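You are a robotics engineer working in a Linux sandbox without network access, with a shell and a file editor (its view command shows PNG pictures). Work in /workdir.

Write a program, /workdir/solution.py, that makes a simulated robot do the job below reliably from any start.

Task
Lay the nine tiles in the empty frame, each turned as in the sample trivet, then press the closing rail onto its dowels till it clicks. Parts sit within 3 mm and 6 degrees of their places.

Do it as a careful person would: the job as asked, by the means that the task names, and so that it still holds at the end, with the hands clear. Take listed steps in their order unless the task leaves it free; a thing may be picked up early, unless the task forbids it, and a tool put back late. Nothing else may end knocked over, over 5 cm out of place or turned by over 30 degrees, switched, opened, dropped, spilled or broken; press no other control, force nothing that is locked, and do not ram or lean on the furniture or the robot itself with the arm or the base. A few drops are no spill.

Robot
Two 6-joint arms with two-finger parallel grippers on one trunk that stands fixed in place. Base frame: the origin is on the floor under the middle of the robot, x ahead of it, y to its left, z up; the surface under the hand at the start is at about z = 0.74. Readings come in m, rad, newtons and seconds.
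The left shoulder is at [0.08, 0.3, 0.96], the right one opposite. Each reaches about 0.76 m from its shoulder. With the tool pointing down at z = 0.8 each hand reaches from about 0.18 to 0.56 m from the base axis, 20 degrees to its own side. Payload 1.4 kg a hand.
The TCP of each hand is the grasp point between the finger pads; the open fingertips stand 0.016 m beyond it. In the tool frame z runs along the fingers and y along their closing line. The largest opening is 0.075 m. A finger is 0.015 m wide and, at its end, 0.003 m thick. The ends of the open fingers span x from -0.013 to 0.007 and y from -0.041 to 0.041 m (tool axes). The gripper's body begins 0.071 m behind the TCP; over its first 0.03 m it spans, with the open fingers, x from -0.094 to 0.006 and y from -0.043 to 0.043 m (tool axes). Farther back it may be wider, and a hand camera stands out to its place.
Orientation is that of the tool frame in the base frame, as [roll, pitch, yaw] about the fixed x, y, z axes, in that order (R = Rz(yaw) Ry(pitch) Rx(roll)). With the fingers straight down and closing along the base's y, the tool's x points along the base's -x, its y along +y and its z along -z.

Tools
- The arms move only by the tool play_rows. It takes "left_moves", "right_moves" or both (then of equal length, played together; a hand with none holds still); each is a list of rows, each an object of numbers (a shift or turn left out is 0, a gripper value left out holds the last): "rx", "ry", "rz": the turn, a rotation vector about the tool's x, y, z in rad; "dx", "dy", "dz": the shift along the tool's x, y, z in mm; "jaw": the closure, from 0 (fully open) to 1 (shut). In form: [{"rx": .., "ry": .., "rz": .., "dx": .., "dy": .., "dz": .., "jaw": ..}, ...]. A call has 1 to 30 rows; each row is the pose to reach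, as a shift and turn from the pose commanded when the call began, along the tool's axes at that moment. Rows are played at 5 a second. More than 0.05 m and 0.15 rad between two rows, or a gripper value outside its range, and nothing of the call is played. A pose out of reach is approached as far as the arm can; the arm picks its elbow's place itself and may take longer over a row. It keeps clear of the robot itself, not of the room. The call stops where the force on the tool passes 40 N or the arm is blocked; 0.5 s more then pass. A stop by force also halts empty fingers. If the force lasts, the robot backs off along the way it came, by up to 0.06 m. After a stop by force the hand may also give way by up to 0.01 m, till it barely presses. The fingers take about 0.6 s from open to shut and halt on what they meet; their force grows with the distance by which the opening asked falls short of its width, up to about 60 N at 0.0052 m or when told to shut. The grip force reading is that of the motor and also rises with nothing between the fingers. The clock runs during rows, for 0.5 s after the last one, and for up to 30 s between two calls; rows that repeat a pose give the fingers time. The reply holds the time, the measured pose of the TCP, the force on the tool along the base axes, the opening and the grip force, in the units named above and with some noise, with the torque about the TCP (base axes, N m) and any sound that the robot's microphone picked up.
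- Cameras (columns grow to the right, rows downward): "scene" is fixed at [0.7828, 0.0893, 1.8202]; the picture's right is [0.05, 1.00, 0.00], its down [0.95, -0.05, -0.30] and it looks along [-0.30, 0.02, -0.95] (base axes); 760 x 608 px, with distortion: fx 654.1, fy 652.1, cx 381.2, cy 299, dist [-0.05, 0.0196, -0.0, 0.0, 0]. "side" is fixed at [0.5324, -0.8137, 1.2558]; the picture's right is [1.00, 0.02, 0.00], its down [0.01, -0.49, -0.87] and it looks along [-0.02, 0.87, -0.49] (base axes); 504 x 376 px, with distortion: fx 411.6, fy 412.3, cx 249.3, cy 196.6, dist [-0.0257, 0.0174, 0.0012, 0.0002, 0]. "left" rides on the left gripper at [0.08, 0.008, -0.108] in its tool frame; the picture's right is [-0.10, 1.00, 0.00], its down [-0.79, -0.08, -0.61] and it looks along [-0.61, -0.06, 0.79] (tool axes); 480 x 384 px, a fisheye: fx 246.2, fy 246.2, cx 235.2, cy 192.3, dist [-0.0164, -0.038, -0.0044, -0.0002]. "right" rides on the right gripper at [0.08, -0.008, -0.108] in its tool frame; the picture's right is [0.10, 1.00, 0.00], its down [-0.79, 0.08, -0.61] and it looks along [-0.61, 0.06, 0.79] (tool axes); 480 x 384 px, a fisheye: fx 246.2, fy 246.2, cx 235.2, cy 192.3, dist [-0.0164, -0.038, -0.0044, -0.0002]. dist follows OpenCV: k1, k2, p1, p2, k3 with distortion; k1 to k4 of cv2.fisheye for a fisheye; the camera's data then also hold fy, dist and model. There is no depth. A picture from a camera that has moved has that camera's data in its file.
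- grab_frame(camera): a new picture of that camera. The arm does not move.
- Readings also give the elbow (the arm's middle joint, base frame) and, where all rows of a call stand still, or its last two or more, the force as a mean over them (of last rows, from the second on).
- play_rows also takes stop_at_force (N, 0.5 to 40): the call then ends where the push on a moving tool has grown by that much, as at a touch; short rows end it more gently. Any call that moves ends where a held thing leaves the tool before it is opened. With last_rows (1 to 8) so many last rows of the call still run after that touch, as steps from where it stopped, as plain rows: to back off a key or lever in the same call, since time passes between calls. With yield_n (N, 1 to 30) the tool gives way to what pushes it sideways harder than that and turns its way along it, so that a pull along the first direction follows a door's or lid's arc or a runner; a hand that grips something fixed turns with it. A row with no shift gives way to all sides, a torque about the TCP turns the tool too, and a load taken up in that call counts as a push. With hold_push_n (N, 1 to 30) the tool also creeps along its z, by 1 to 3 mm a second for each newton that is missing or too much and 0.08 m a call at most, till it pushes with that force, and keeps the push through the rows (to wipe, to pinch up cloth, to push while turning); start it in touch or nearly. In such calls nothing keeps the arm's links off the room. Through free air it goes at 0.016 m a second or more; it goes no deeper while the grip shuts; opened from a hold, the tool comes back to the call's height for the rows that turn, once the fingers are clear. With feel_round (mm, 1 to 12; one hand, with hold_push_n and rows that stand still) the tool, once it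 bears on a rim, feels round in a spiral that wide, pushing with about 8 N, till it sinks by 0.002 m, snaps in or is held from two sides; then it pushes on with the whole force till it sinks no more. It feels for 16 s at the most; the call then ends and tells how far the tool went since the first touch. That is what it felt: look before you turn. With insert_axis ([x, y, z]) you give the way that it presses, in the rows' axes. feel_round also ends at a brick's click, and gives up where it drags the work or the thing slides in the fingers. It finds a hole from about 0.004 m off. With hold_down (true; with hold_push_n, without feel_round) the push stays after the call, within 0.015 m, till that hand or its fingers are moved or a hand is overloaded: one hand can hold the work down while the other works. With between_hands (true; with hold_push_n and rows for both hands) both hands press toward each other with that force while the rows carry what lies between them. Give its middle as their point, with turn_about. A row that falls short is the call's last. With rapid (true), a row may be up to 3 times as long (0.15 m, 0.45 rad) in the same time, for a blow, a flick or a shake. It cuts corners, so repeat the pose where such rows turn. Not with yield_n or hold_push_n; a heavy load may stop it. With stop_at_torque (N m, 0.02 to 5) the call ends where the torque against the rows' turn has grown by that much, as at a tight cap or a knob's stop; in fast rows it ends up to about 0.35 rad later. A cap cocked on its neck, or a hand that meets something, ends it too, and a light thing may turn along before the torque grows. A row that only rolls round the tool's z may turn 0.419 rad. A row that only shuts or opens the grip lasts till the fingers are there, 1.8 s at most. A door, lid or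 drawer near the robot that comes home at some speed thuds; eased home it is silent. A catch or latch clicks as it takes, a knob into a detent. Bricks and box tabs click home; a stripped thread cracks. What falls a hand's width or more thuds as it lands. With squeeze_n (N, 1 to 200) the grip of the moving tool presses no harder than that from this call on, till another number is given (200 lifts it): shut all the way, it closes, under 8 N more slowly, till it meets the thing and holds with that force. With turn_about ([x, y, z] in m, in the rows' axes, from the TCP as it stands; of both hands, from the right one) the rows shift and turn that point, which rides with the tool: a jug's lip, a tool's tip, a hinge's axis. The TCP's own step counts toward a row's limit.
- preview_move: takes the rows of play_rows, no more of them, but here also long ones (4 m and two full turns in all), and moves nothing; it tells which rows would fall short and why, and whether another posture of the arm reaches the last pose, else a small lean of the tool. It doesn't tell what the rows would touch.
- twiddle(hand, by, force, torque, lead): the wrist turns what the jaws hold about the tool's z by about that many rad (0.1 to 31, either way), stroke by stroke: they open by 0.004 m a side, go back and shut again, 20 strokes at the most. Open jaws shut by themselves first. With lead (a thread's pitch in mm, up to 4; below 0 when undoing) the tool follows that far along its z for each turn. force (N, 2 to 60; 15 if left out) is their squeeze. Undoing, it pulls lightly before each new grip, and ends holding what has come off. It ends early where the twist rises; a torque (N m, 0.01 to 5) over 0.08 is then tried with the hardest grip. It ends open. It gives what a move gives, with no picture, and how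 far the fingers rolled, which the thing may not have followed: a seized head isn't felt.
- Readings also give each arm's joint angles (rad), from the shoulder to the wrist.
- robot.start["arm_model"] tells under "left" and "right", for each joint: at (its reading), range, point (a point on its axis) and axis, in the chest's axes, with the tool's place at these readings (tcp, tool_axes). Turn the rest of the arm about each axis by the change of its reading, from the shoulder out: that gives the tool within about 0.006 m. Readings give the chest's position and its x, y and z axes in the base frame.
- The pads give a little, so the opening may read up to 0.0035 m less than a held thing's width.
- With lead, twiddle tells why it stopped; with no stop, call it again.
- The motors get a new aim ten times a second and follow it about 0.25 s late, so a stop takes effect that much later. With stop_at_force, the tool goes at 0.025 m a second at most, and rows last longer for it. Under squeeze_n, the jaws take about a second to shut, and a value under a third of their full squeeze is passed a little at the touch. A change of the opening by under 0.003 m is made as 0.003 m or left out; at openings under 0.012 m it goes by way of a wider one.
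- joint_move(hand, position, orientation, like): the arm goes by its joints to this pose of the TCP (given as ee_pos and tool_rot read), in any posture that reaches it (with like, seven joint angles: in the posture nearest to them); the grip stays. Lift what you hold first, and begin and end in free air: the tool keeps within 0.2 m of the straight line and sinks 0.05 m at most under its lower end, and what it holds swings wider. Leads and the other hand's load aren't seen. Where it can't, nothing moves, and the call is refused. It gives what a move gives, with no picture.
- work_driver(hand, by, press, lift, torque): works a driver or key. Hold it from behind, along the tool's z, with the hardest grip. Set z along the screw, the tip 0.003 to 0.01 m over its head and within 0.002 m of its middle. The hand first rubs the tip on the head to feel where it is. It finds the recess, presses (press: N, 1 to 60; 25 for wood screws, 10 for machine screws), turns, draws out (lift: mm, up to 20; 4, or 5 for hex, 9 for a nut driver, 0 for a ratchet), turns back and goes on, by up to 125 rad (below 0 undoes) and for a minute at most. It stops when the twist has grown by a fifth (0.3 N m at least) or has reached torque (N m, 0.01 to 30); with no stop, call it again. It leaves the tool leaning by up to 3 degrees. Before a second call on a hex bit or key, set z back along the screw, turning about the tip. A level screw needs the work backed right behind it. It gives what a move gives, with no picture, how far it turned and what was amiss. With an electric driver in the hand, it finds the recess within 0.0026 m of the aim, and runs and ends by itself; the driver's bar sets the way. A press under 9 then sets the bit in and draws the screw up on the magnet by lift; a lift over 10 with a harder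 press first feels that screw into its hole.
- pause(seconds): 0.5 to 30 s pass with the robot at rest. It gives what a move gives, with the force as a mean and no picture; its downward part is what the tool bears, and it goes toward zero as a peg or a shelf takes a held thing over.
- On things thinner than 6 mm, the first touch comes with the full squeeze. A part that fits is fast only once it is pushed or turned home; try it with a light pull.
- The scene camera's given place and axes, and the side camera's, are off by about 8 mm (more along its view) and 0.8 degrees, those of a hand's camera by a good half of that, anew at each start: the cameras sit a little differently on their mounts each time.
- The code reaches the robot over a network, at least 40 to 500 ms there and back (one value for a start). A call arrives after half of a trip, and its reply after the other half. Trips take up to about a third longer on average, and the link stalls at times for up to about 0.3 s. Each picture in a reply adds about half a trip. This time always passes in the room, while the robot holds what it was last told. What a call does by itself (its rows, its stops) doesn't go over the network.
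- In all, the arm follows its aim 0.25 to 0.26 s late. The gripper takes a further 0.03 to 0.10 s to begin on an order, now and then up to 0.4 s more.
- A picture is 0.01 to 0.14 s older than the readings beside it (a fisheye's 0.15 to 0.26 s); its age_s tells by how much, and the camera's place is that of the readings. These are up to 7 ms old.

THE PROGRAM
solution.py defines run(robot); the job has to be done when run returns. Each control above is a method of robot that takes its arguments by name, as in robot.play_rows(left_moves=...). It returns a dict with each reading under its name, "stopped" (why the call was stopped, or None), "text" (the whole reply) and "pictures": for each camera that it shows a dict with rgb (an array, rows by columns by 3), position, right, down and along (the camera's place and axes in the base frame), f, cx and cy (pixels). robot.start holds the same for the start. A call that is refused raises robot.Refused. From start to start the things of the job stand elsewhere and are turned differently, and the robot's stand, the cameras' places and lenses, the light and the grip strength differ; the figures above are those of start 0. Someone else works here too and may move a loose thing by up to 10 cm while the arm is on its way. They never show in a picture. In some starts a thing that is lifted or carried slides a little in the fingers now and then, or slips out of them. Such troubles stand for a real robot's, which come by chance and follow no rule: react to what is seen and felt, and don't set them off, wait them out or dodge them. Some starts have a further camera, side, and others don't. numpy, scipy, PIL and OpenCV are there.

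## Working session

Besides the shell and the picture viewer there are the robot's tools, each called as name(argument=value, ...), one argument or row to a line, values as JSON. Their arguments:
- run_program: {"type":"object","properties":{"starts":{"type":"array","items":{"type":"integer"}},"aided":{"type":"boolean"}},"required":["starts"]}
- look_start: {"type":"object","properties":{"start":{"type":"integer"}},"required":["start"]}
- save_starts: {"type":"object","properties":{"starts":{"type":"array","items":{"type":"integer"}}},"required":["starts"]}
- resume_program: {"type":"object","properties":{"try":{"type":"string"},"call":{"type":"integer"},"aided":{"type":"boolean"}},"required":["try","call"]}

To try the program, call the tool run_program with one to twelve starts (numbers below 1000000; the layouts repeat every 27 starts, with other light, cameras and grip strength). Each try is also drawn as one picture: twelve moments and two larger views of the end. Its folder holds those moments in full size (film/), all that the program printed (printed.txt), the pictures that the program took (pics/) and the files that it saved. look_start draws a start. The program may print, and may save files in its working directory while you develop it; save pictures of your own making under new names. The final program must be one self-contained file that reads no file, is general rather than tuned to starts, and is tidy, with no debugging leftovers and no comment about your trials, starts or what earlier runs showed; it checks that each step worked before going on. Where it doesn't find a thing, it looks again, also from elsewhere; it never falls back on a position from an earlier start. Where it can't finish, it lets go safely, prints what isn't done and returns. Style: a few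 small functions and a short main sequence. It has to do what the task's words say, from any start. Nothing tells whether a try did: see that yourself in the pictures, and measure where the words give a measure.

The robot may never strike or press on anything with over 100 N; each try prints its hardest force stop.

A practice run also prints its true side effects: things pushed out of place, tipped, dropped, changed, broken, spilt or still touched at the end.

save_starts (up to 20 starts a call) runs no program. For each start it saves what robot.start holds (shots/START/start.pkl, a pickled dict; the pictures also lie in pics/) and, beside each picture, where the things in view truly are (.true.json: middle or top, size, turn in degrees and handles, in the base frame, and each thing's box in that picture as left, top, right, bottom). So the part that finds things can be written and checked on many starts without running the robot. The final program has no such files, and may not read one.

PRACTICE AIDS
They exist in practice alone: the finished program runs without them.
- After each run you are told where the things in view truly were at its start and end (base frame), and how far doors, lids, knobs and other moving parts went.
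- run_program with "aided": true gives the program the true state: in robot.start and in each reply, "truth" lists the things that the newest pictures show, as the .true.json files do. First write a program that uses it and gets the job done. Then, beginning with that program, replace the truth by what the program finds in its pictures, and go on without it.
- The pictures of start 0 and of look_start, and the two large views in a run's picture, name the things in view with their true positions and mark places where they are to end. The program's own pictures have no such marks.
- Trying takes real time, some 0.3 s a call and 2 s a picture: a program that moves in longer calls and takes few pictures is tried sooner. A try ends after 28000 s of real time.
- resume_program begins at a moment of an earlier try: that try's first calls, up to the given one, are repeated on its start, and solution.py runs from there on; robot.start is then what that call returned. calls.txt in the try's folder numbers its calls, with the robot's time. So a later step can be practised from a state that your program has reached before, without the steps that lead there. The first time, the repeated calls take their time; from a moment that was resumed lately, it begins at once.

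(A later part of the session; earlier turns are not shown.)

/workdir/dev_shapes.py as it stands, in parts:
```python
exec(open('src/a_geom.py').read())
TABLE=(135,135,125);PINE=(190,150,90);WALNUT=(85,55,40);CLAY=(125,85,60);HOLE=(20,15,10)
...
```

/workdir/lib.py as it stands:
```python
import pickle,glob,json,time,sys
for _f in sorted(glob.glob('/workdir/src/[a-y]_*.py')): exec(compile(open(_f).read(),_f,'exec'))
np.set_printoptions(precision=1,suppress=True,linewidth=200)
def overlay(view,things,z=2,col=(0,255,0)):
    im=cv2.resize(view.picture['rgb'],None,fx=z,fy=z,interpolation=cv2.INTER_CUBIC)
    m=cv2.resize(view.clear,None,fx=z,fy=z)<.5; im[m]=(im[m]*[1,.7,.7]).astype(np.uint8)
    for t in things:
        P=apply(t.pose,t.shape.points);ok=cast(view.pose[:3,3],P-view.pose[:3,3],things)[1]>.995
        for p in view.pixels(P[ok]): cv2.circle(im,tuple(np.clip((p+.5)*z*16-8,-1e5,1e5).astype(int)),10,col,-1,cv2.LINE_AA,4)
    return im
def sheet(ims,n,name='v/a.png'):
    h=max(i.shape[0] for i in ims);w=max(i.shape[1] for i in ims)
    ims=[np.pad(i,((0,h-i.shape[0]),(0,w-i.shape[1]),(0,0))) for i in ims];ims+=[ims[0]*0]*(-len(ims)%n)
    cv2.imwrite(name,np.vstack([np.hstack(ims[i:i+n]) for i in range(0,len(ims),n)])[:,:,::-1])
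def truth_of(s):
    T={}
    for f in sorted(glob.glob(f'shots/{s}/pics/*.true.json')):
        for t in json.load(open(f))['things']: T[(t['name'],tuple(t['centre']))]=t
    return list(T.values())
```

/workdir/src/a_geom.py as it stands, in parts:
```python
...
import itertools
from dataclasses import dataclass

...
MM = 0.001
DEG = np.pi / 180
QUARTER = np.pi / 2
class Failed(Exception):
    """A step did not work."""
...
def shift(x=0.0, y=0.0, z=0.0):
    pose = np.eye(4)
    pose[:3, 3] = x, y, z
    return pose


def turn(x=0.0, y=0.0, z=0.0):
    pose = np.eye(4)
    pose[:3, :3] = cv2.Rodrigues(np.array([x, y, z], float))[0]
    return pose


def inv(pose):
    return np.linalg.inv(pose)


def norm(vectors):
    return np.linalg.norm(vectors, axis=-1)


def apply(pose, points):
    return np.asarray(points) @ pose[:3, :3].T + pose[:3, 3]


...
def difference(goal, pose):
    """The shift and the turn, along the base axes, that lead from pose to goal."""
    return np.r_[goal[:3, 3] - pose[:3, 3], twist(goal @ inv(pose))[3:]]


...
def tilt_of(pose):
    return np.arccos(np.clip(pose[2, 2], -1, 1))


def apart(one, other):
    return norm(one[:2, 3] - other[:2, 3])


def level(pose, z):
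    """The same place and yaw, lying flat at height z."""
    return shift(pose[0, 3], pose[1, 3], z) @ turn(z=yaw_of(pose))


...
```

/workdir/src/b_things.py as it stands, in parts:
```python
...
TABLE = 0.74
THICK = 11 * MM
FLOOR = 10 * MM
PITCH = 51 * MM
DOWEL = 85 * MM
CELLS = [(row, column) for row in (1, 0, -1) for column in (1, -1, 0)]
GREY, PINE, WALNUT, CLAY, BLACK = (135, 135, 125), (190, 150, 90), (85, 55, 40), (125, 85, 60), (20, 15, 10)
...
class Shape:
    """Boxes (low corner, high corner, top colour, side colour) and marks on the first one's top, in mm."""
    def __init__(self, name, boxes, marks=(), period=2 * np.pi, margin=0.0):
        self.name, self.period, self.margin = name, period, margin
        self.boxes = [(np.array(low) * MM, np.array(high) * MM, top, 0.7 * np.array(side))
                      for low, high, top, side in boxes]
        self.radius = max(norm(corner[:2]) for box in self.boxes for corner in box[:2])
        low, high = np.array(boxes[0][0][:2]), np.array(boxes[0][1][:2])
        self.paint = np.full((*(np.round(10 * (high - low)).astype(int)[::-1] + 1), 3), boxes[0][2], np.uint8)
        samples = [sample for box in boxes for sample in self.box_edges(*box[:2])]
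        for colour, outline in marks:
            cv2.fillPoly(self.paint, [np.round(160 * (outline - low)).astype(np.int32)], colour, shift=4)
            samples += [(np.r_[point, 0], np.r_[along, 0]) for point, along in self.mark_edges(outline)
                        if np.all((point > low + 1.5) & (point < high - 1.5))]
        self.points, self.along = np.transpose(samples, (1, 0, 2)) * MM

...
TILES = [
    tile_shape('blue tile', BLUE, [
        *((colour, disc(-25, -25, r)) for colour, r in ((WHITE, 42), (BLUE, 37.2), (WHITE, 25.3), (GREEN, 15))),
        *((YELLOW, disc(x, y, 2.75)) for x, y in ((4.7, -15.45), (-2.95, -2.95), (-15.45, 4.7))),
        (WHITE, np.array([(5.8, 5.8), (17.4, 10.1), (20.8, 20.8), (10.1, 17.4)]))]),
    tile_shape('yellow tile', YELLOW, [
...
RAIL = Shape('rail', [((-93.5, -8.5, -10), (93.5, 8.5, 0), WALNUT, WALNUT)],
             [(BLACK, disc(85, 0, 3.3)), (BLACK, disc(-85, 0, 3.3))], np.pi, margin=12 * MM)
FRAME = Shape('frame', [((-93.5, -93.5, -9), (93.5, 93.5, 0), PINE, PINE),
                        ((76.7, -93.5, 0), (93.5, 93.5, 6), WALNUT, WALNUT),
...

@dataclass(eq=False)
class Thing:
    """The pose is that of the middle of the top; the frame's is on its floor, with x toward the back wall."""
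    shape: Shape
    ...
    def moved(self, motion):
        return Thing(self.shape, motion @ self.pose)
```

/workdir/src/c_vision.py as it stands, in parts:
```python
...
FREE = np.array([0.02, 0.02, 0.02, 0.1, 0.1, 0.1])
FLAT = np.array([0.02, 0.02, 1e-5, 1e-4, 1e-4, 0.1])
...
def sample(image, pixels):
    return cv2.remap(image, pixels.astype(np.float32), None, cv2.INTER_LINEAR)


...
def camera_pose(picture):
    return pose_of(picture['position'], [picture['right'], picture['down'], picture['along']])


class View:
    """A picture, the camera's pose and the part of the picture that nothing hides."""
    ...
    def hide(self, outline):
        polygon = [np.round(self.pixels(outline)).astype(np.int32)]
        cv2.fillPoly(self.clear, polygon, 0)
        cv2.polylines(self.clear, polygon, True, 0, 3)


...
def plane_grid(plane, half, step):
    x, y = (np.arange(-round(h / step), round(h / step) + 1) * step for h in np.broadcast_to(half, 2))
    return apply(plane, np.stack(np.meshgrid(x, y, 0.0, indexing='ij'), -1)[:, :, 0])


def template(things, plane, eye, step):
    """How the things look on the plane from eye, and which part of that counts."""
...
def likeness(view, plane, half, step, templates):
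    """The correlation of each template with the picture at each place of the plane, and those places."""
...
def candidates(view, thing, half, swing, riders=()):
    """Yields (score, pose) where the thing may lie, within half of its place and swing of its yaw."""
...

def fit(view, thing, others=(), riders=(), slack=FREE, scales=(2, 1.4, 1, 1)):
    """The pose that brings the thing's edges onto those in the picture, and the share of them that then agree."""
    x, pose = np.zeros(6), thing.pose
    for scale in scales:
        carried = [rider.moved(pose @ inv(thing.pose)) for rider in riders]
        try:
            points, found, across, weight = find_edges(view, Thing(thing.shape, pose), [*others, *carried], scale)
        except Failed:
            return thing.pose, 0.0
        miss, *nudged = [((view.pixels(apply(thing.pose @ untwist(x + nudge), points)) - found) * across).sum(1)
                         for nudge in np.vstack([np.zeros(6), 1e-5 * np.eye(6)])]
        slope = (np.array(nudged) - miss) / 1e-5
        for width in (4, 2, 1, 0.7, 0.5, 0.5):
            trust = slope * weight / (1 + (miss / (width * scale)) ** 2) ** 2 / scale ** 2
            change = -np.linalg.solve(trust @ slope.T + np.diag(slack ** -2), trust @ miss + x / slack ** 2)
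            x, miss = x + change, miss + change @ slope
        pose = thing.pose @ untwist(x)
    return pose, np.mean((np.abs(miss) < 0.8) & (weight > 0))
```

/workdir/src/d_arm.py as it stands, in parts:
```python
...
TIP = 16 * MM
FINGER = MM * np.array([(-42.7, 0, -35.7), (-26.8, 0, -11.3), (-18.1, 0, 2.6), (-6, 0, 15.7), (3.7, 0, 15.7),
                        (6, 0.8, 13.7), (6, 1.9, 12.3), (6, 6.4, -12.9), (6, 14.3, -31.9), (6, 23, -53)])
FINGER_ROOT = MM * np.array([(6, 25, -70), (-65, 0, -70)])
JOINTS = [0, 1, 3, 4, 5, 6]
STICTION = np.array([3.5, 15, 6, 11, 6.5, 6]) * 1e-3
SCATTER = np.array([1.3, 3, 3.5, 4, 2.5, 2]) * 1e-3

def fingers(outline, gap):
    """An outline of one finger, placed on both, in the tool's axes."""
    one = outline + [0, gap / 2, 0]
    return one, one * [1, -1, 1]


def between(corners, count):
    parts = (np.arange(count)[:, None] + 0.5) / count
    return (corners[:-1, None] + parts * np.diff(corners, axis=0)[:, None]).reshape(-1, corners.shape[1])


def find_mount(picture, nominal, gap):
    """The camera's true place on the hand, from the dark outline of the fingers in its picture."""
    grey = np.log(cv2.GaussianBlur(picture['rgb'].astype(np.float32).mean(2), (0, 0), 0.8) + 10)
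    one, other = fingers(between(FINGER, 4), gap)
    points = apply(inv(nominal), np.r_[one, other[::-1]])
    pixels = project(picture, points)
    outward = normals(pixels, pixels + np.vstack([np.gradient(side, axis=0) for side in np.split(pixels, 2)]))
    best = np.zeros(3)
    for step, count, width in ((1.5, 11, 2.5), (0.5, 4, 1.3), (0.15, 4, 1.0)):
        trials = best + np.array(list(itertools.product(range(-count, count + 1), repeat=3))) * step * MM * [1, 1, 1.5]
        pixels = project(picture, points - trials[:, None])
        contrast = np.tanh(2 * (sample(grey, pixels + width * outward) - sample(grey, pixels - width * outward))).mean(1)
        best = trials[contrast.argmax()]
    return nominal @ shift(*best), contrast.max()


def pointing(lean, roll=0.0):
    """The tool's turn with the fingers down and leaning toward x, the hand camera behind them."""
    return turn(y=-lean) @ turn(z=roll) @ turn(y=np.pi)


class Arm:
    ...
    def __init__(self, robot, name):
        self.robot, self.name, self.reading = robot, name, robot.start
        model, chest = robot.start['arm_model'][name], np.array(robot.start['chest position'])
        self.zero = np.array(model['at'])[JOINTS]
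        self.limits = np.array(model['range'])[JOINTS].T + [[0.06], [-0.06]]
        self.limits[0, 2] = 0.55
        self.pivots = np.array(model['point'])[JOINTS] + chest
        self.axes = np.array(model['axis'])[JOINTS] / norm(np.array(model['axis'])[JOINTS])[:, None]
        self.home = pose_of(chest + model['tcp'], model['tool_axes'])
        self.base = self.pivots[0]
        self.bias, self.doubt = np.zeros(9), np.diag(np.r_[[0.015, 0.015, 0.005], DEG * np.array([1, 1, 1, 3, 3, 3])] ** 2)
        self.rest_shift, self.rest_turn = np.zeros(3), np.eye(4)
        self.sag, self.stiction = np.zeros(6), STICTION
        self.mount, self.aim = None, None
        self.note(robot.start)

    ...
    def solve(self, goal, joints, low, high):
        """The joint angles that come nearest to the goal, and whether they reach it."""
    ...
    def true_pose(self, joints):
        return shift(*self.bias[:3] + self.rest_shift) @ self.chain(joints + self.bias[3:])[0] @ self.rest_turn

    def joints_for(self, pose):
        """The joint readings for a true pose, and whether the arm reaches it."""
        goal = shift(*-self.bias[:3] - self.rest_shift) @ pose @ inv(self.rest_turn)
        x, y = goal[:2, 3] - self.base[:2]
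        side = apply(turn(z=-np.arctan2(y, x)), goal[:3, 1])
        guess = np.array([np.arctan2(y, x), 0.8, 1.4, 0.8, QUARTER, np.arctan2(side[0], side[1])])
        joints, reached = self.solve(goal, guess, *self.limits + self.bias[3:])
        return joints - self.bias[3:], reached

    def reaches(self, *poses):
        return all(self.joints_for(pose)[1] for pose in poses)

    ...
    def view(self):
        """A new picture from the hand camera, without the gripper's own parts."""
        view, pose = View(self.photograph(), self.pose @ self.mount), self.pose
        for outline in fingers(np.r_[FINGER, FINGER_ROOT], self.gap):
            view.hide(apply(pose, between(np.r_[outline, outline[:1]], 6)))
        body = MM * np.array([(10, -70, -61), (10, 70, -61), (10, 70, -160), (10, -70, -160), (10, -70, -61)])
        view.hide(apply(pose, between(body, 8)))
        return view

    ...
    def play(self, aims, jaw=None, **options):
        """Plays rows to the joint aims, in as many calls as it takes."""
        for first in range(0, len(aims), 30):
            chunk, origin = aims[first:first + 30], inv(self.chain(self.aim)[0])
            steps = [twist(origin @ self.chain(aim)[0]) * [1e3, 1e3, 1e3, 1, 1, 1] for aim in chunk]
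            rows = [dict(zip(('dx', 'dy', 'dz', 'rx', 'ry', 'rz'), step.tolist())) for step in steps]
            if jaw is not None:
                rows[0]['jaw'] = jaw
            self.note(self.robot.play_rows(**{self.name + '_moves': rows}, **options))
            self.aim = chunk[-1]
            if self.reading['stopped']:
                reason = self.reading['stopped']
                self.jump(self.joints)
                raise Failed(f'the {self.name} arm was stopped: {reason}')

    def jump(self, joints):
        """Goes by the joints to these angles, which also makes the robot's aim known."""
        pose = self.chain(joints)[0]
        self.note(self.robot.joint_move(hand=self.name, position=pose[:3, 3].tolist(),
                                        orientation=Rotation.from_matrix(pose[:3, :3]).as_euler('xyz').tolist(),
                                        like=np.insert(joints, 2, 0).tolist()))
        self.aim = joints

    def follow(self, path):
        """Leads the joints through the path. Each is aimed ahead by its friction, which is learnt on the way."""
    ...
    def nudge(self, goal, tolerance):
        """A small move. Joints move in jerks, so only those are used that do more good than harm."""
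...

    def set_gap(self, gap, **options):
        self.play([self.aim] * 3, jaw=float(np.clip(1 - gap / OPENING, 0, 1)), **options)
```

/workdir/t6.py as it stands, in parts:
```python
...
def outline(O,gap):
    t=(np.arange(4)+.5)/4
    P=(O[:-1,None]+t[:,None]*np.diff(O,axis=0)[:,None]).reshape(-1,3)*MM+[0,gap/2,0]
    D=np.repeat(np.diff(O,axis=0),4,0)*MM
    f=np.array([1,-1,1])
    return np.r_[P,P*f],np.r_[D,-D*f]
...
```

```bash
cd /workdir; df -h . | tail -1; ls runs/008_start6 runs/008_start6/pics | head -20; python - <<'E'
s=open('src/d_arm.py').read()
s=s.replace("""        self.limits = np.array(model['range'])[JOINTS].T + [[0.06], [-0.06]]
        self.limits[0, 2] = 0.55
""","""        self.limits = np.array(model['range'])[JOINTS].T + [[0.05], [-0.05]]
        self.limits[0, 2] = 0.45
""")
s=s.replace('''    def joints_for(self, pose):
        """The joint readings for a true pose, and whether the arm reaches it."""''','''    def joints_for(self, pose, guess=None, spare=0.0):
        """The joint readings for a true pose, and whether the arm reaches it with the spare angles left."""''')
s=s.replace('''        x, y = goal[:2, 3] - self.base[:2]
        side = apply(turn(z=-np.arctan2(y, x)), goal[:3, 1])
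        guess = np.array([np.arctan2(y, x), 0.8, 1.4, 0.8, QUARTER, np.arctan2(side[0], side[1])])
        joints, reached = self.solve(goal, guess, *self.limits + self.bias[3:])
''','''        if guess is None:
            x, y = goal[:2, 3] - self.base[:2]
            side = apply(turn(z=-np.arctan2(y, x)), goal[:3, 1])
            guess = np.array([np.arctan2(y, x), 0.8, 1.4, 0.8, QUARTER, np.arctan2(side[0], side[1])])
        low, high = self.limits + self.bias[3:]
        joints, reached = self.solve(goal, guess + self.bias[3:], low + spare, high - spare)
''')
s=s.replace("return all(self.joints_for(pose)[1] for pose in poses)","return all(self.joints_for(pose, spare=SPARE)[1] for pose in poses)")
s=s.replace("SCATTER = np","SPARE = np.array([0.05, 0.08, 0.27, 0.06, 0.06, 0.08])\nSCATTER = np")
s=s.replace('''                reason = self.reading['stopped']
                self.jump(self.joints)
                raise Failed(f'the {self.name} arm was stopped: {reason}')
''','''                self.aim = self.joints
                raise Failed(f"the {self.name} arm: {self.reading['stopped']}")
''')
s=s.replace('''    def set_gap(''','''    def way(self, joints, goal):
        """Joint angles along a straight line to the goal, with the tool's lean changing evenly."""
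        end, reached = self.joints_for(goal)
        if not reached:
            raise Failed(f'the {self.name} arm does not reach a place')
        start, path = self.true_pose(joints), []
        count = int(max(norm(goal[:3, 3] - start[:3, 3]) / 0.022, np.abs(end - joints).max() / 0.07)) + 2
        for part in (1 - np.cos(np.arange(1, count) * np.pi / count)) / 2:
            guess, blend = joints + part * (end - joints), start + part * (goal - start)
            pose = self.true_pose(guess)
            pose = pose @ turn(*np.cross(blend[2, :3] / norm(blend[2, :3]), pose[2, :3]))
            pose[:3, 3] = blend[:3, 3]
            path.append(self.joints_for(pose, guess)[0])
        return path + [end]

    def move(self, *goals):
        path = [self.joints]
        for goal in goals:
            path += self.way(path[-1], goal)
        self.follow(path[1:])

    def is_at(self, goal, tolerance):
        return np.all(np.abs(difference(goal, self.pose)) < tolerance)

    def settle(self, goal, tolerance):
        if not self.is_at(goal, 5 * tolerance):
            self.move(goal)
        for _ in range(6):
            if not self.is_at(goal, tolerance):
                self.nudge(goal, tolerance)

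    def set_gap(''')
open('src/d_arm.py','w').write(s)
s=open('src/c_vision.py').read()
s+='''
def locate(view, thing, others=(), riders=(), half=15 * MM, swing=6 * DEG, slack=FREE):
    """The thing's pose in the view, sought round its expected one; None if it does not show there."""
    for _, pose in itertools.islice(candidates(view, thing, half, swing, riders), 3):
        carried = [rider.moved(pose @ inv(thing.pose)) for rider in riders]
        pose, agreement = fit(view, Thing(thing.shape, pose), others, carried, slack)
        if agreement > thing.shape.agreement:
            return pose
    return None

'''
s=s.replace("scales=(2, 1.4, 1, 1)","scales=(3, 2, 1.4, 1, 1)")
s=s.replace('''        polygon = [np.round(self.pixels(outline)).astype(np.int32)]
        cv2.fillPoly(self.clear, polygon, 0)
        cv2.polylines(self.clear, polygon, True, 0, 3)
''','''        """Leaves out what lies within a closed outline in space."""
        pixels = self.pixels(between(np.r_[outline, outline[:1]], 8))
        polygon = [np.round(pixels).astype(np.int32)]
        cv2.fillPoly(self.clear, polygon, 0)
        cv2.polylines(self.clear, polygon, True, 0, 3)

    def hide_thing(self, thing):
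        for low, high, _, _ in thing.shape.boxes:
            corners = apply(thing.pose, list(itertools.product(*zip(low, high))))
            hull = cv2.convexHull(self.pixels(corners).astype(np.float32), returnPoints=False)
            self.hide(corners[hull[:, 0]])
''')
open('src/c_vision.py','w').write(s)
s=open('src/d_arm.py').read()
i=s.index("def between(");j=s.index("def find_mount")
b=s[i:j];s=s[:i]+s[j:]
s=s.replace('''            view.hide(apply(pose, between(np.r_[outline, outline[:1]], 6)))
        body = MM * np.array([(10, -70, -61), (10, 70, -61), (10, 70, -160), (10, -70, -160), (10, -70, -61)])
        view.hide(apply(pose, between(body, 8)))
''','''            view.hide(apply(pose, outline))
        view.hide(apply(pose, PALM))
''').replace("JOINTS = [","PALM = MM * np.array([(10, -70, -61), (10, 70, -61), (10, 70, -160), (10, -70, -160)])\nJOINTS = [")
open('src/d_arm.py','w').write(s)
open('src/a_geom.py','a').write('\n'+b.rstrip()+'\n\n')
s=open('src/b_things.py').read()
s=s.replace("self.name, self.period, self.margin = name, period, margin","self.name, self.period, self.margin = name, period, margin\n        self.agreement = 0.3 if margin else 0.45")
s=s.replace('''

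@dataclass''','''EASEL = Shape('easel', [((-125, -115, -40), (110, 115, 0), WALNUT, WALNUT)])
EASEL_TILT = 55 * DEG


@dataclass''')
open('src/b_things.py','w').write(s)
E
cat > t8.py <<'E'
exec(open('lib.py').read())
def read_sample(view, guess):
    kinds=[(shape,k) for shape in TILES for k in range(round(shape.period/QUARTER))]
    eye=view.pose[:3,3];best=(0,)
    step=PITCH/20
    for stretch in (0.88,0.94,1,1.06,1.12):
        plane=shift(*(stretch-1)*(guess[:3,3]-eye))@guess
        templates=[template([Thing(shape,plane@turn(z=k*QUARTER))],plane,apply(plane,[0,0,10.]),step) for shape,k in kinds]
        scores,places=likeness(view,plane,(0.14,0.2),step,templates)
        scores=ndimage.maximum_filter(scores,(1,3,3))
        total=sum(np.roll(scores.max(0),(-20*r,-20*c),(0,1)) for r,c in CELLS)[20:-20,20:-20]
        i,j=np.array(np.unravel_index(total.argmax(),total.shape))+20
        cells={(r,c):scores[:,i+20*r,j+20*c] for r,c in CELLS}
        if total.max()>best[0]: best=(total.max(),shift(*places[i,j]-plane[:3,3])@plane,cells)
    return best,kinds
for s in range(27):
    st=pickle.load(open(f'shots/{s}/start.pkl','rb'));c=st['pictures']['scene'];v=View(c,camera_pose(c))
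    t=time.time();(tot,p,cells),kinds=read_sample(v,shift(.75,-.05,.87)@turn(y=-EASEL_TILT))
    print(s,' '.join(kinds[x.argmax()][0].name[0]+str(kinds[x.argmax()][1]) for x in cells.values()),'%.2f'%(tot/9),'min %.2f gap %.2f'%(min(x.max() for x in cells.values()),min(np.diff(np.sort(x))[-1] for x in cells.values())),p[:3,3]*1e3,'%.1f'%(time.time()-t))
E
python t8.py
```

```text
/dev/vda        252G  1.8G   80G   3% /
runs/008_start6:
calls.txt
film
film.png
log.pkl
pics
printed.txt
solution.py

runs/008_start6/pics:
000_left.json
000_left.png
000_right.json
000_right.png
000_scene.json
000_scene.png
000_side.json
000_side.png
006_side.json
006_side.png
0 b0 b3 y3 y0 y2 g0 b1 b2 y1 0.91 min 0.88 gap 0.51 [770.   46.2 844.3] 0.1
1 b0 b3 y3 y0 y2 g0 b1 b2 y1 0.95 min 0.93 gap 0.56 [ 783.8 -170.4  829.9] 0.1
2 b0 b3 y3 y0 y2 g0 b1 b2 y1 0.92 min 0.88 gap 0.53 [758.9 -45.8 827.7] 0.1
3 b0 b3 y3 y0 y2 g0 b1 b2 y1 0.92 min 0.90 gap 0.56 [738.3 -60.2 853.3] 0.1
4 b0 b3 y3 y0 y2 g0 b1 b2 y1 0.93 min 0.91 gap 0.55 [778.8 -41.9 816.1] 0.1
5 b0 b3 y3 y0 y2 g0 b1 b2 y1 0.93 min 0.91 gap 0.55 [781.2 -77.6 841.4] 0.1
6 b0 b3 y3 y0 y2 g0 b1 b2 y1 0.92 min 0.88 gap 0.49 [743.6 -52.4 811.8] 0.1
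7 b0 b3 y3 y0 y2 g0 b1 b2 y1 0.93 min 0.90 gap 0.55 [ 771.9 -164.3  829.4] 0.1
8 b0 b3 y3 y0 y2 g0 b1 b2 y1 0.93 min 0.90 gap 0.53 [739.8   1.  855.4] 0.1
9 b0 b3 y3 y0 y2 g0 b1 b2 y1 0.91 min 0.87 gap 0.52 [760.4 -59.  806.6] 0.1
10 b0 b3 y3 y0 y2 g0 b1 b2 y1 0.94 min 0.90 gap 0.58 [ 766.  -164.   817.2] 0.1
11 b0 b3 y3 y0 y2 g0 b1 b2 y1 0.94 min 0.91 gap 0.58 [ 802.1 -108.8  860.4] 0.1
12 y0 y2 g0 b1 b2 y1 y3 y3 y3 0.73 min 0.35 gap 0.09 [782.3 -60.7 773.9] 0.1
13 b0 b3 y3 y0 y2 g0 b1 b2 y1 0.93 min 0.90 gap 0.58 [760.4 -49.1 814.5] 0.1
14 b0 b3 y3 y0 y2 g0 b1 b2 y1 0.94 min 0.94 gap 0.56 [ 821.3 -108.4  861.1] 0.1
15 b0 b3 y3 y0 y2 g0 b1 b2 y1 0.93 min 0.91 gap 0.58 [766.3  45.6 809.7] 0.1
16 b0 b3 y3 y0 y2 g0 b1 b2 y1 0.92 min 0.89 gap 0.53 [765.3 -92.1 833.3] 0.1
17 b0 b3 y3 y0 y2 g0 b1 b2 y1 0.93 min 0.88 gap 0.55 [757.3   1.  880.4] 0.1
18 b0 b3 y3 y0 y2 g0 b1 b2 y1 0.92 min 0.89 gap 0.55 [754.4  46.9 876.3] 0.1
19 b0 b3 y3 y0 y2 g0 b1 b2 y1 0.94 min 0.91 gap 0.56 [792.1 -70.  863.7] 0.1
20 b0 b3 y3 y0 y2 g0 b1 b2 y1 0.92 min 0.88 gap 0.53 [748.5  41.8 867.9] 0.1
21 b0 b3 y3 y0 y2 g0 b1 b2 y1 0.93 min 0.90 gap 0.58 [762.4  32.  822. ] 0.1
22 b0 b3 y3 y0 y2 g0 b1 b2 y1 0.91 min 0.89 gap 0.54 [751.5  46.9 872.1] 0.1
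23 b0 b3 y3 y0 y2 g0 b1 b2 y1 0.79 min 0.66 gap 0.39 [ 802.7 -162.2  945.2] 0.1
24 b0 b3 y3 y0 y2 g0 b1 b2 y1 0.93 min 0.90 gap 0.55 [752.9 -39.8 874.2] 0.1
25 b0 b3 y3 y0 y2 g0 b1 b2 y1 0.93 min 0.91 gap 0.57 [763.9 -58.9 832.6] 0.1
26 b0 b3 y3 y0 y2 g0 b1 b2 y1 0.92 min 0.88 gap 0.51 [753.6 -98.7 815.4] 0.1
```

```bash
cd /workdir; cat > src/e_map.py <<'E'

# ---------------------------------------------------------------- what lies where

def read_sample(view, guess):
    """The sample's pose and, for each cell, its tile and that tile's quarter turns; None if it does not show well."""
    kinds = [(shape, turns) for shape in TILES for turns in range(round(shape.period / QUARTER))]
    above, readings = np.array([0, 0, 10.0]), []
    templates = [template([Thing(shape, turn(z=turns * QUARTER))], np.eye(4), above, PITCH / 20)
                 for shape, turns in kinds]
    for stretch in np.linspace(-0.15, 0.15, 21):
        plane = shift(*stretch * (guess[:3, 3] - view.pose[:3, 3])) @ guess
        scores, places = likeness(view, plane, (0.22, 0.25), PITCH / 20, templates)
        total = sum(np.roll(scores.max(0), (-20 * row, -20 * column), (0, 1)) for row, column in CELLS)[20:-20, 20:-20]
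        i, j = np.array(np.unravel_index(total.argmax(), total.shape)) + 20
        readings.append((total.max(), shift(*places[i, j] - plane[:3, 3]) @ plane,
                         {(row, column): scores[:, i + 20 * row, j + 20 * column] for row, column in CELLS}))
    _, pose, cells = max(readings, key=lambda reading: reading[0])
    if min(scores.max() for scores in cells.values()) < 0.55:
        return None
    return pose, {cell: kinds[scores.argmax()] for cell, scores in cells.items()}


class Table:
    """The map of the table: the frame, the sample, the loose things and the tiles that are laid."""

    def __init__(self):
        self.frame, self.easel, self.pattern = None, None, None
        self.loose, self.laid = [], {}

    def place(self, cell):
        """Where a cell's tile belongs, in the frame's axes."""
        return shift(cell[0] * PITCH, cell[1] * PITCH, THICK) @ turn(z=self.pattern[cell][1] * QUARTER)

    def laid_tiles(self):
        return [tile.moved(self.frame.pose) for tile in self.laid.values()]

    def things(self, but=None):
        return [thing for thing in (self.frame, *self.laid_tiles(), *self.loose) if thing is not but]

    def open_cells(self):
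        """The cells that can be filled now: rows from the back, and in a row the middle last."""
        left = [cell for cell in CELLS if cell not in self.laid]
        return [cell for cell in left if cell[0] == left[0][0] and abs(cell[1]) == abs(left[0][1])]

    def missing(self, shape):
        """How many things of this shape are still to be put in and are not on the map."""
        wanted = 1 if shape is RAIL else sum(self.pattern[cell][0] is shape for cell in CELLS if cell not in self.laid)
        return wanted - sum(thing.shape is shape for thing in self.loose)

    def in_frame(self, pose):
        return np.abs((inv(self.frame.pose) @ pose)[:2, 3]).max() < FRAME.boxes[0][1][0]

    def resting(self, shape, pose):
        """The pose of a thing that lies flat at this place."""
        return level(pose, TABLE + FLOOR * self.in_frame(pose) - shape.boxes[0][0][2])

    def find_frame(self, view):
        riders = self.laid_tiles() if self.frame else []
        pose = self.frame and locate(view, self.frame, riders=riders, half=0.13, swing=0.5, slack=FLAT)
        if pose is None and not riders:
            pose = locate(view, Thing(FRAME, shift(0.5, 0, TABLE + FLOOR)), half=(0.3, 0.5), swing=0.5, slack=FLAT)
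        if pose is not None:
            self.frame = Thing(FRAME, pose)

    def find_loose(self, view):
        """Puts what the view shows on the map. Things that it does not show stay, as far as their number allows."""
        for thing in (self.easel, *self.laid_tiles()):
            view.hide_thing(thing)
        for shape in [*TILES, RAIL]:
            known = [thing for thing in self.loose if thing.shape is shape]
            self.loose = [thing for thing in self.loose if thing.shape is not shape]
            if shape is RAIL:
                view.hide_thing(self.frame)
            for thing in [*self.sightings(view, shape), *known] if self.missing(shape) > 0 else ():
                taken = any(apart(thing.pose, other.pose) < 0.035 for other in self.loose + self.laid_tiles())
                if self.missing(shape) > 0 and not taken:
                    self.loose.append(thing)

    def sightings(self, view, shape):
        plane, found = self.resting(shape, shift(0.5, 0.6)), []
        plane[1, 3] = 0
        for score, pose in itertools.islice(candidates(view, Thing(shape, plane), (0.34, 0.66), np.pi), 8):
            pose, agreement = fit(view, Thing(shape, pose), slack=FLAT, scales=(1.5, 1))
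            if score > 0.55 and score + agreement > 0.7 + shape.agreement and (shape is not RAIL or is_brown(view, pose)):
                found.append((score + agreement, Thing(shape, self.resting(shape, pose))))
        return [thing for _, thing in sorted(found, key=lambda sighting: -sighting[0])]


def is_brown(view, pose):
    """Whether a rail at this pose is redder than the table beside it, as shadows and the robot's parts are not."""
    strip = plane_grid(pose, (0.07, 0.02), 0.005)
    light, red, _ = np.median(sample(view.image, view.pixels(strip)), axis=0).T
    redness = red / (light + 10)
    return redness[4] > max(redness[0], redness[-1]) + 0.02

E
cat > src/f_plan.py <<'E'

# ---------------------------------------------------------------- planning

LEANS = DEG * np.array([20, 10, 30, 0, 38])
LIFT = 45 * MM
PUSH_GAP = 32 * MM
ROW_STOPS = {1: 51.7 * MM, 0: 0.7 * MM, -1: -50.1 * MM}
WALL_STOP = 51.7 * MM
SECTIONS = MM * np.array([(15.7, -6, 2.5), (2.6, -18, 4), (-11.3, -27, 6.4), (-35.7, -43, 16), (-55, -94, 24)])
BULK = MM * np.array([(88, 8, -119, 20), (88, -8, -119, 20), (-44, 0, -100, 48), (-44, 0, -150, 45), (-44, 0, -210, 55)])
ROBOT_STAND = Thing(Shape('stand', [((-150, -450, 0), (145, 450, 70), BLACK, BLACK)]), shift(z=TABLE))


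def hand_balls(gap):
    """The hand's outline as balls (x, y, z, radius) in the tool's axes."""
    z, front, thick = np.r_[SECTIONS[:1], between(SECTIONS, 3)].T
    one = np.vstack([np.c_[x + 0 * z, y + 0 * z, z] for x in (front, 6 * MM) for y in (0, thick)])
    return np.r_[np.pad(np.vstack(fingers(one, gap)), ((0, 0), (0, 1))), BULK]


def room(balls, pose, things):
    """The least distance between the balls, placed at pose, and the things."""
    least = 1.0
    for thing in things:
        points = apply(inv(thing.pose) @ pose, balls[:, :3])
        for low, high, _, _ in thing.shape.boxes:
            outside = np.maximum(low - points, points - high)
            least = min(least, (norm(np.maximum(outside, 0)) + np.minimum(outside.max(1), 0) - balls[:, 3]).min())
    return least


def hand_room(table, pose, gap, but=None):
    """The room round the hand. The frame's floor and the table do not count for the fingers."""
    things = [thing for thing in table.things(but) if thing is not table.frame]
    above = (apply(pose, BULK[:, :3])[:, 2] - BULK[:, 3]).min() - TABLE
    base = [Thing(WALLS, table.frame.pose)] if table.in_frame(pose) else [table.frame]
    return min(above - 8 * MM, room(hand_balls(gap), pose, things + base),
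               room(hand_balls(gap), pose, [table.easel, ROBOT_STAND]) - 10 * MM)


def tips_at(x, depth, lean, roll=0.0):
    """The tool's pose with the fingertips at x and their lowest corner at a depth below zero."""
    return shift(x, 0, 5 * MM * np.sin(lean) - depth) @ pointing(lean, roll) @ shift(z=-TIP)


def width_of(shape):
    return 2 * shape.boxes[0][1][1]


def grips(shape):
    """The ways to hold a thing, as the tool's pose in its axes, the best first."""
    if shape is RAIL:
        return [turn(z=side * np.pi) @ tips_at(x, 5.5 * MM, lean)
                for x in (0, -35 * MM, 35 * MM, -65 * MM) for lean in np.sort(LEANS) for side in range(2)]
    return [turn(z=side * QUARTER) @ tips_at(-13 * MM, 7.5 * MM, lean) for lean in LEANS for side in range(4)]


def pusher(tile_pose, lean):
    """The tool's pose for the front edges of the fingers to touch a tile's near face."""
    tool = tips_at(0, 6 * MM, lean)
    edge = apply(tool, FINGER[3::-1])
    ahead = max(edge[0, 0], np.interp(0, edge[:, 2], edge[:, 0]))
    return tile_pose @ shift(-25 * MM - ahead) @ tool


def stop_of(cell):
    """Where a tile is pushed to: the outer ones against the walls, and each row a little off the one behind."""
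    return shift(ROW_STOPS[cell[0]], cell[1] * WALL_STOP, THICK)


def launch_of(cell):
    """Where a tile is set down: outer ones at the open side, middle ones half way into their gap."""
    if cell[1]:
        return shift(-79 * MM, cell[1] * 45.5 * MM, THICK)
    return shift(-28 * MM) @ stop_of(cell)


def push_lean(table, arm, cell):
    """A lean at which the arm can push the cell's tile all the way, or None."""
    for lean in DEG * np.array([30, 20, 38, 10]):
        ends = [table.frame.pose @ pusher(pose, lean) for pose in (shift(-15 * MM) @ launch_of(cell), stop_of(cell))]
        if arm.reaches(*ends, shift(z=LIFT) @ ends[1]):
            return lean
    return None


@dataclass
class Step:
    """One pick and place. Without a cell or the dowels as its goal, the thing goes to a spot on the table."""
    arm: Arm
    thing: Thing
    grip: np.ndarray
    goal: np.ndarray
    final: bool = False
    cell: tuple = None


def holds_at(table, arms, thing, pose):
    """The (arm, grip number) pairs that can take or leave the thing at this pose, and what each costs."""
    costs = {}
    for number, grip in enumerate(grips(thing.shape)):
        tool = pose @ grip
        near = [arm for arm in arms if 0.15 < norm(tool[:2, 3] - arm.base[:2]) < 0.68]
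        space = hand_room(table, tool, width_of(thing.shape) + 10 * MM, thing) if near else 0
        for arm in near if space > 2 * MM else ():
            if arm.reaches(tool, shift(z=LIFT) @ tool):
                costs[arm, number] = 0.003 * number + 30 * max(0, 12 * MM - space)
    return costs


def free_spots(table, thing):
    """Poses on the table with room round them, where a thing can be put down to be taken anew."""
    spots, others = [], table.things(thing) + [ROBOT_STAND]
    reach = thing.shape.radius + (20 if thing.shape is RAIL else 30) * MM
    for target in ((0.32, 0), (0.36, -0.2), (0.36, 0.2)):
        grid = plane_grid(shift(*target, TABLE + 5 * MM), (0.12, 0.12), 0.02).reshape(-1, 3)
        for place in sorted(grid, key=lambda point: norm(point[:2] - target)):
            if room(np.array([[0, 0, 0, reach]]), shift(*place), others) > 0:
                spots.append(table.resting(thing.shape, shift(*place)))
                break
    return [spot @ turn(z=yaw + 1e-3) for spot in spots for yaw in np.arange(0, 2 * np.pi, QUARTER)]


def last_steps(table, arms, thing, cell):
    """The steps that put the thing where it belongs, with their costs, by (arm, grip number)."""
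    steps = {}
    for number, grip in enumerate(grips(thing.shape)):
        for goal in ([shift(-DOWEL, 0, 10 * MM) @ turn(z=side) for side in (QUARTER, -QUARTER)] if cell is None else
                     [launch_of(cell) @ turn(z=table.pattern[cell][1] * QUARTER + yaw)
                      for yaw in np.arange(0, 2 * np.pi - 0.1, thing.shape.period)]):
            tool = table.frame.pose @ goal @ grip
            if (goal @ grip)[1, 1] < 0.9 if cell else tilt_of(tool) < 155 * DEG or abs(grip[0, 3]) > 0.05:
                continue
            for arm in arms:
                if arm.reaches(tool, shift(z=LIFT) @ tool) and (cell is None or push_lean(table, arm, cell) is not None):
                    steps[arm, number] = 0.0, Step(arm, thing, grip, goal, True, cell)
    return steps


def plan(table, arms, things, cell):
    """The cheapest first step that brings one of these things to its cell (a rail has none), and its cost."""
    shape, options = things[0].shape, []
    ahead = last_steps(table, arms, things[0], cell)
    starts = [(thing, holds_at(table, arms, thing, thing.pose)) for thing in things]
    spots = None
    for regrips in range(4):
        for thing, holds in starts:
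            for hold in holds.keys() & ahead.keys():
                cost, step = ahead[hold]
                goal = table.frame.pose @ step.goal if step.final else step.goal
                options.append((cost + holds[hold] + apart(thing.pose, goal), replace(step, thing=thing)))
        if options:
            cost, step = min(options, key=lambda option: option[0])
            return regrips + cost, step
        if spots is None:
            spots = [(spot, holds_at(table, arms, things[0], spot)) for spot in free_spots(table, things[0])]
        before, ahead = ahead, {}
        for spot, holds in spots:
            onward = [before[hold][0] + holds[hold] for hold in holds.keys() & before.keys()]
            for (arm, number), cost in holds.items() if onward else ():
                cost += min(onward) + 0.5 * apart(spot, table.frame.pose)
                if cost < ahead.get((arm, number), [np.inf])[0]:
                    ahead[arm, number] = cost, Step(arm, things[0], grips(shape)[number], spot)
    return np.inf, None

E
sed -i 's/from dataclasses import dataclass/from dataclasses import dataclass, replace/' src/a_geom.py
python - <<'E'
s=open('/workdir/src/b_things.py').read()
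i=s.index("FRAME = Shape(");j=s.index("EASEL = Shape")
s=s[:i]+'''WALL_BOXES = [((76.7, -93.5, 0), (93.5, 93.5, 6), WALNUT, WALNUT), ((-76, 76.7, 0), (76.7, 93.5, 6), WALNUT, WALNUT),
              ((-76, -93.5, 0), (76.7, -76.7, 6), WALNUT, WALNUT)]
FRAME = Shape('frame', [((-93.5, -93.5, -9), (93.5, 93.5, 0), PINE, PINE), *WALL_BOXES], margin=10 * MM)
WALLS = Shape('walls', WALL_BOXES + [((-88, y - 3, 0), (-82, y + 3, 10), PINE, PINE) for y in (85, -85)])
'''+s[j:]
s=s.replace("[((-125, -115, -40), (110, 115, 0), WALNUT, WALNUT)]","[((-165, -120, -60), (110, 120, 5), WALNUT, WALNUT)]")
open('/workdir/src/b_things.py','w').write(s)
E
cat > t8.py <<'E'
exec(open('lib.py').read())
ims=[]
for s in range(27):
    st=pickle.load(open(f'shots/{s}/start.pkl','rb'));c=st['pictures']['scene'];v=View(c,camera_pose(c));T=truth_of(s)
    t=time.time();tb=Table();tb.find_frame(v)
    p,tb.pattern=read_sample(v,shift(.25,0,.12)@tb.frame.pose@turn(y=-EASEL_TILT));tb.easel=Thing(EASEL,p)
    tb.find_loose(v)
    bad=[th.shape.name for th in tb.loose if not [t for t in T if th.shape.name in t['name'] and norm(np.array(t['centre'][:2])-th.pose[:2,3])<.045]]
    print(s,''.join(a.name[0]+str(b) for a,b in tb.pattern.values()),(p[:3,3]-[0,tb.frame.pose[1,3],0])*1e3,[tb.missing(x) for x in TILES+[RAIL]],bad,'%.1f'%(time.time()-t),flush=True)
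    if s in (0,12,20,23): ims.append(overlay(v,tb.things(),1))
sheet(ims,2)
E
python t8.py
```

```text
0 b0b3y3y0y2g0b1b2y1 [770.2  -1.8 848.1] [0, 1, 0, 0] [] 3.8
1 b0b3y3y0y2g0b1b2y1 [774.9  -3.9 863.5] [0, 0, 0, 0] [] 3.6
2 b0b3y3y0y2g0b1b2y1 [757.9  -1.8 871.8] [0, 0, 0, 1] [] 3.6
3 b0b3y3y0y2g0b1b2y1 [739.5  -5.  851.6] [0, 0, 0, 0] [] 3.6
4 b0b3y3y0y2g0b1b2y1 [773.3   0.1 854.5] [0, 1, 0, 0] [] 3.4
5 b0b3y3y0y2g0b1b2y1 [777.3   8.8 854.8] [0, 0, 0, 0] [] 3.3
6 b0b3y3y0y2g0b1b2y1 [746.1  -2.6 854.5] [0, 2, 0, 1] [] 3.2
7 b0b3y3y0y2g0b1b2y1 [773.2  -1.7 854.9] [0, 0, 0, 0] [] 3.2
8 b0b3y3y0y2g0b1b2y1 [740.9  -1.7 857.2] [0, 0, 0, 0] [] 3.3
9 b0b3y3y0y2g0b1b2y1 [759.7   4.7 875.6] [0, 0, 0, 0] [] 3.4
10 b0b3y3y0y2g0b1b2y1 [753.6  -1.7 870.8] [0, 0, 0, 0] [] 3.4
11 b0b3y3y0y2g0b1b2y1 [800.3   3.4 867.3] [0, 0, 0, 0] [] 3.6
12 b0b3y3y0y2g0b1b2y1 [811.   -0.6 856.9] [1, 2, 0, 0] [] 3.5
13 b0b3y3y0y2g0b1b2y1 [755.    0.6 847.7] [1, 1, 0, 1] [] 3.5
14 b0b3y3y0y2g0b1b2y1 [822.6   1.1 862.4] [0, 0, 0, 0] [] 3.5
15 b0b3y3y0y2g0b1b2y1 [750.8   1.  869.1] [0, 0, 0, 0] [] 3.5
16 b0b3y3y0y2g0b1b2y1 [765.5   7.2 847.7] [0, 0, 0, 0] [] 3.6
17 b0b3y3y0y2g0b1b2y1 [759.   -0.7 878.4] [0, 0, 0, 0] [] 3.6
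18 b0b3y3y0y2g0b1b2y1 [757.7  -0.3 865.8] [0, 0, 0, 0] [] 3.6
19 b0b3y3y0y2g0b1b2y1 [793.4   0.9 862.7] [0, 0, 0, 0] [] 3.7
20 b0b3y3y0y2g0b1b2y1 [748.8   4.3 871.4] [1, 0, 0, 1] [] 3.7
21 b0b3y3y0y2g0b1b2y1 [758.   -1.1 864.8] [0, 0, 0, 0] [] 3.6
22 b0b3y3y0y2g0b1b2y1 [752.5  -1.9 872.1] [1, 1, 0, 1] [] 3.7
23 b0b3y3y0y2g0b1b2y1 [800.2   1.4 870.4] [0, 0, 0, 0] [] 3.7
24 b0b3y3y0y2g0b1b2y1 [756.8   5.1 852.9] [0, 0, 0, 0] [] 3.8
25 b0b3y3y0y2g0b1b2y1 [761.6  -5.8 865.9] [0, 0, 0, 0] [] 3.6
26 b0b3y3y0y2g0b1b2y1 [752.    0.7 864.7] [0, 0, 0, 1] [] 3.7
```

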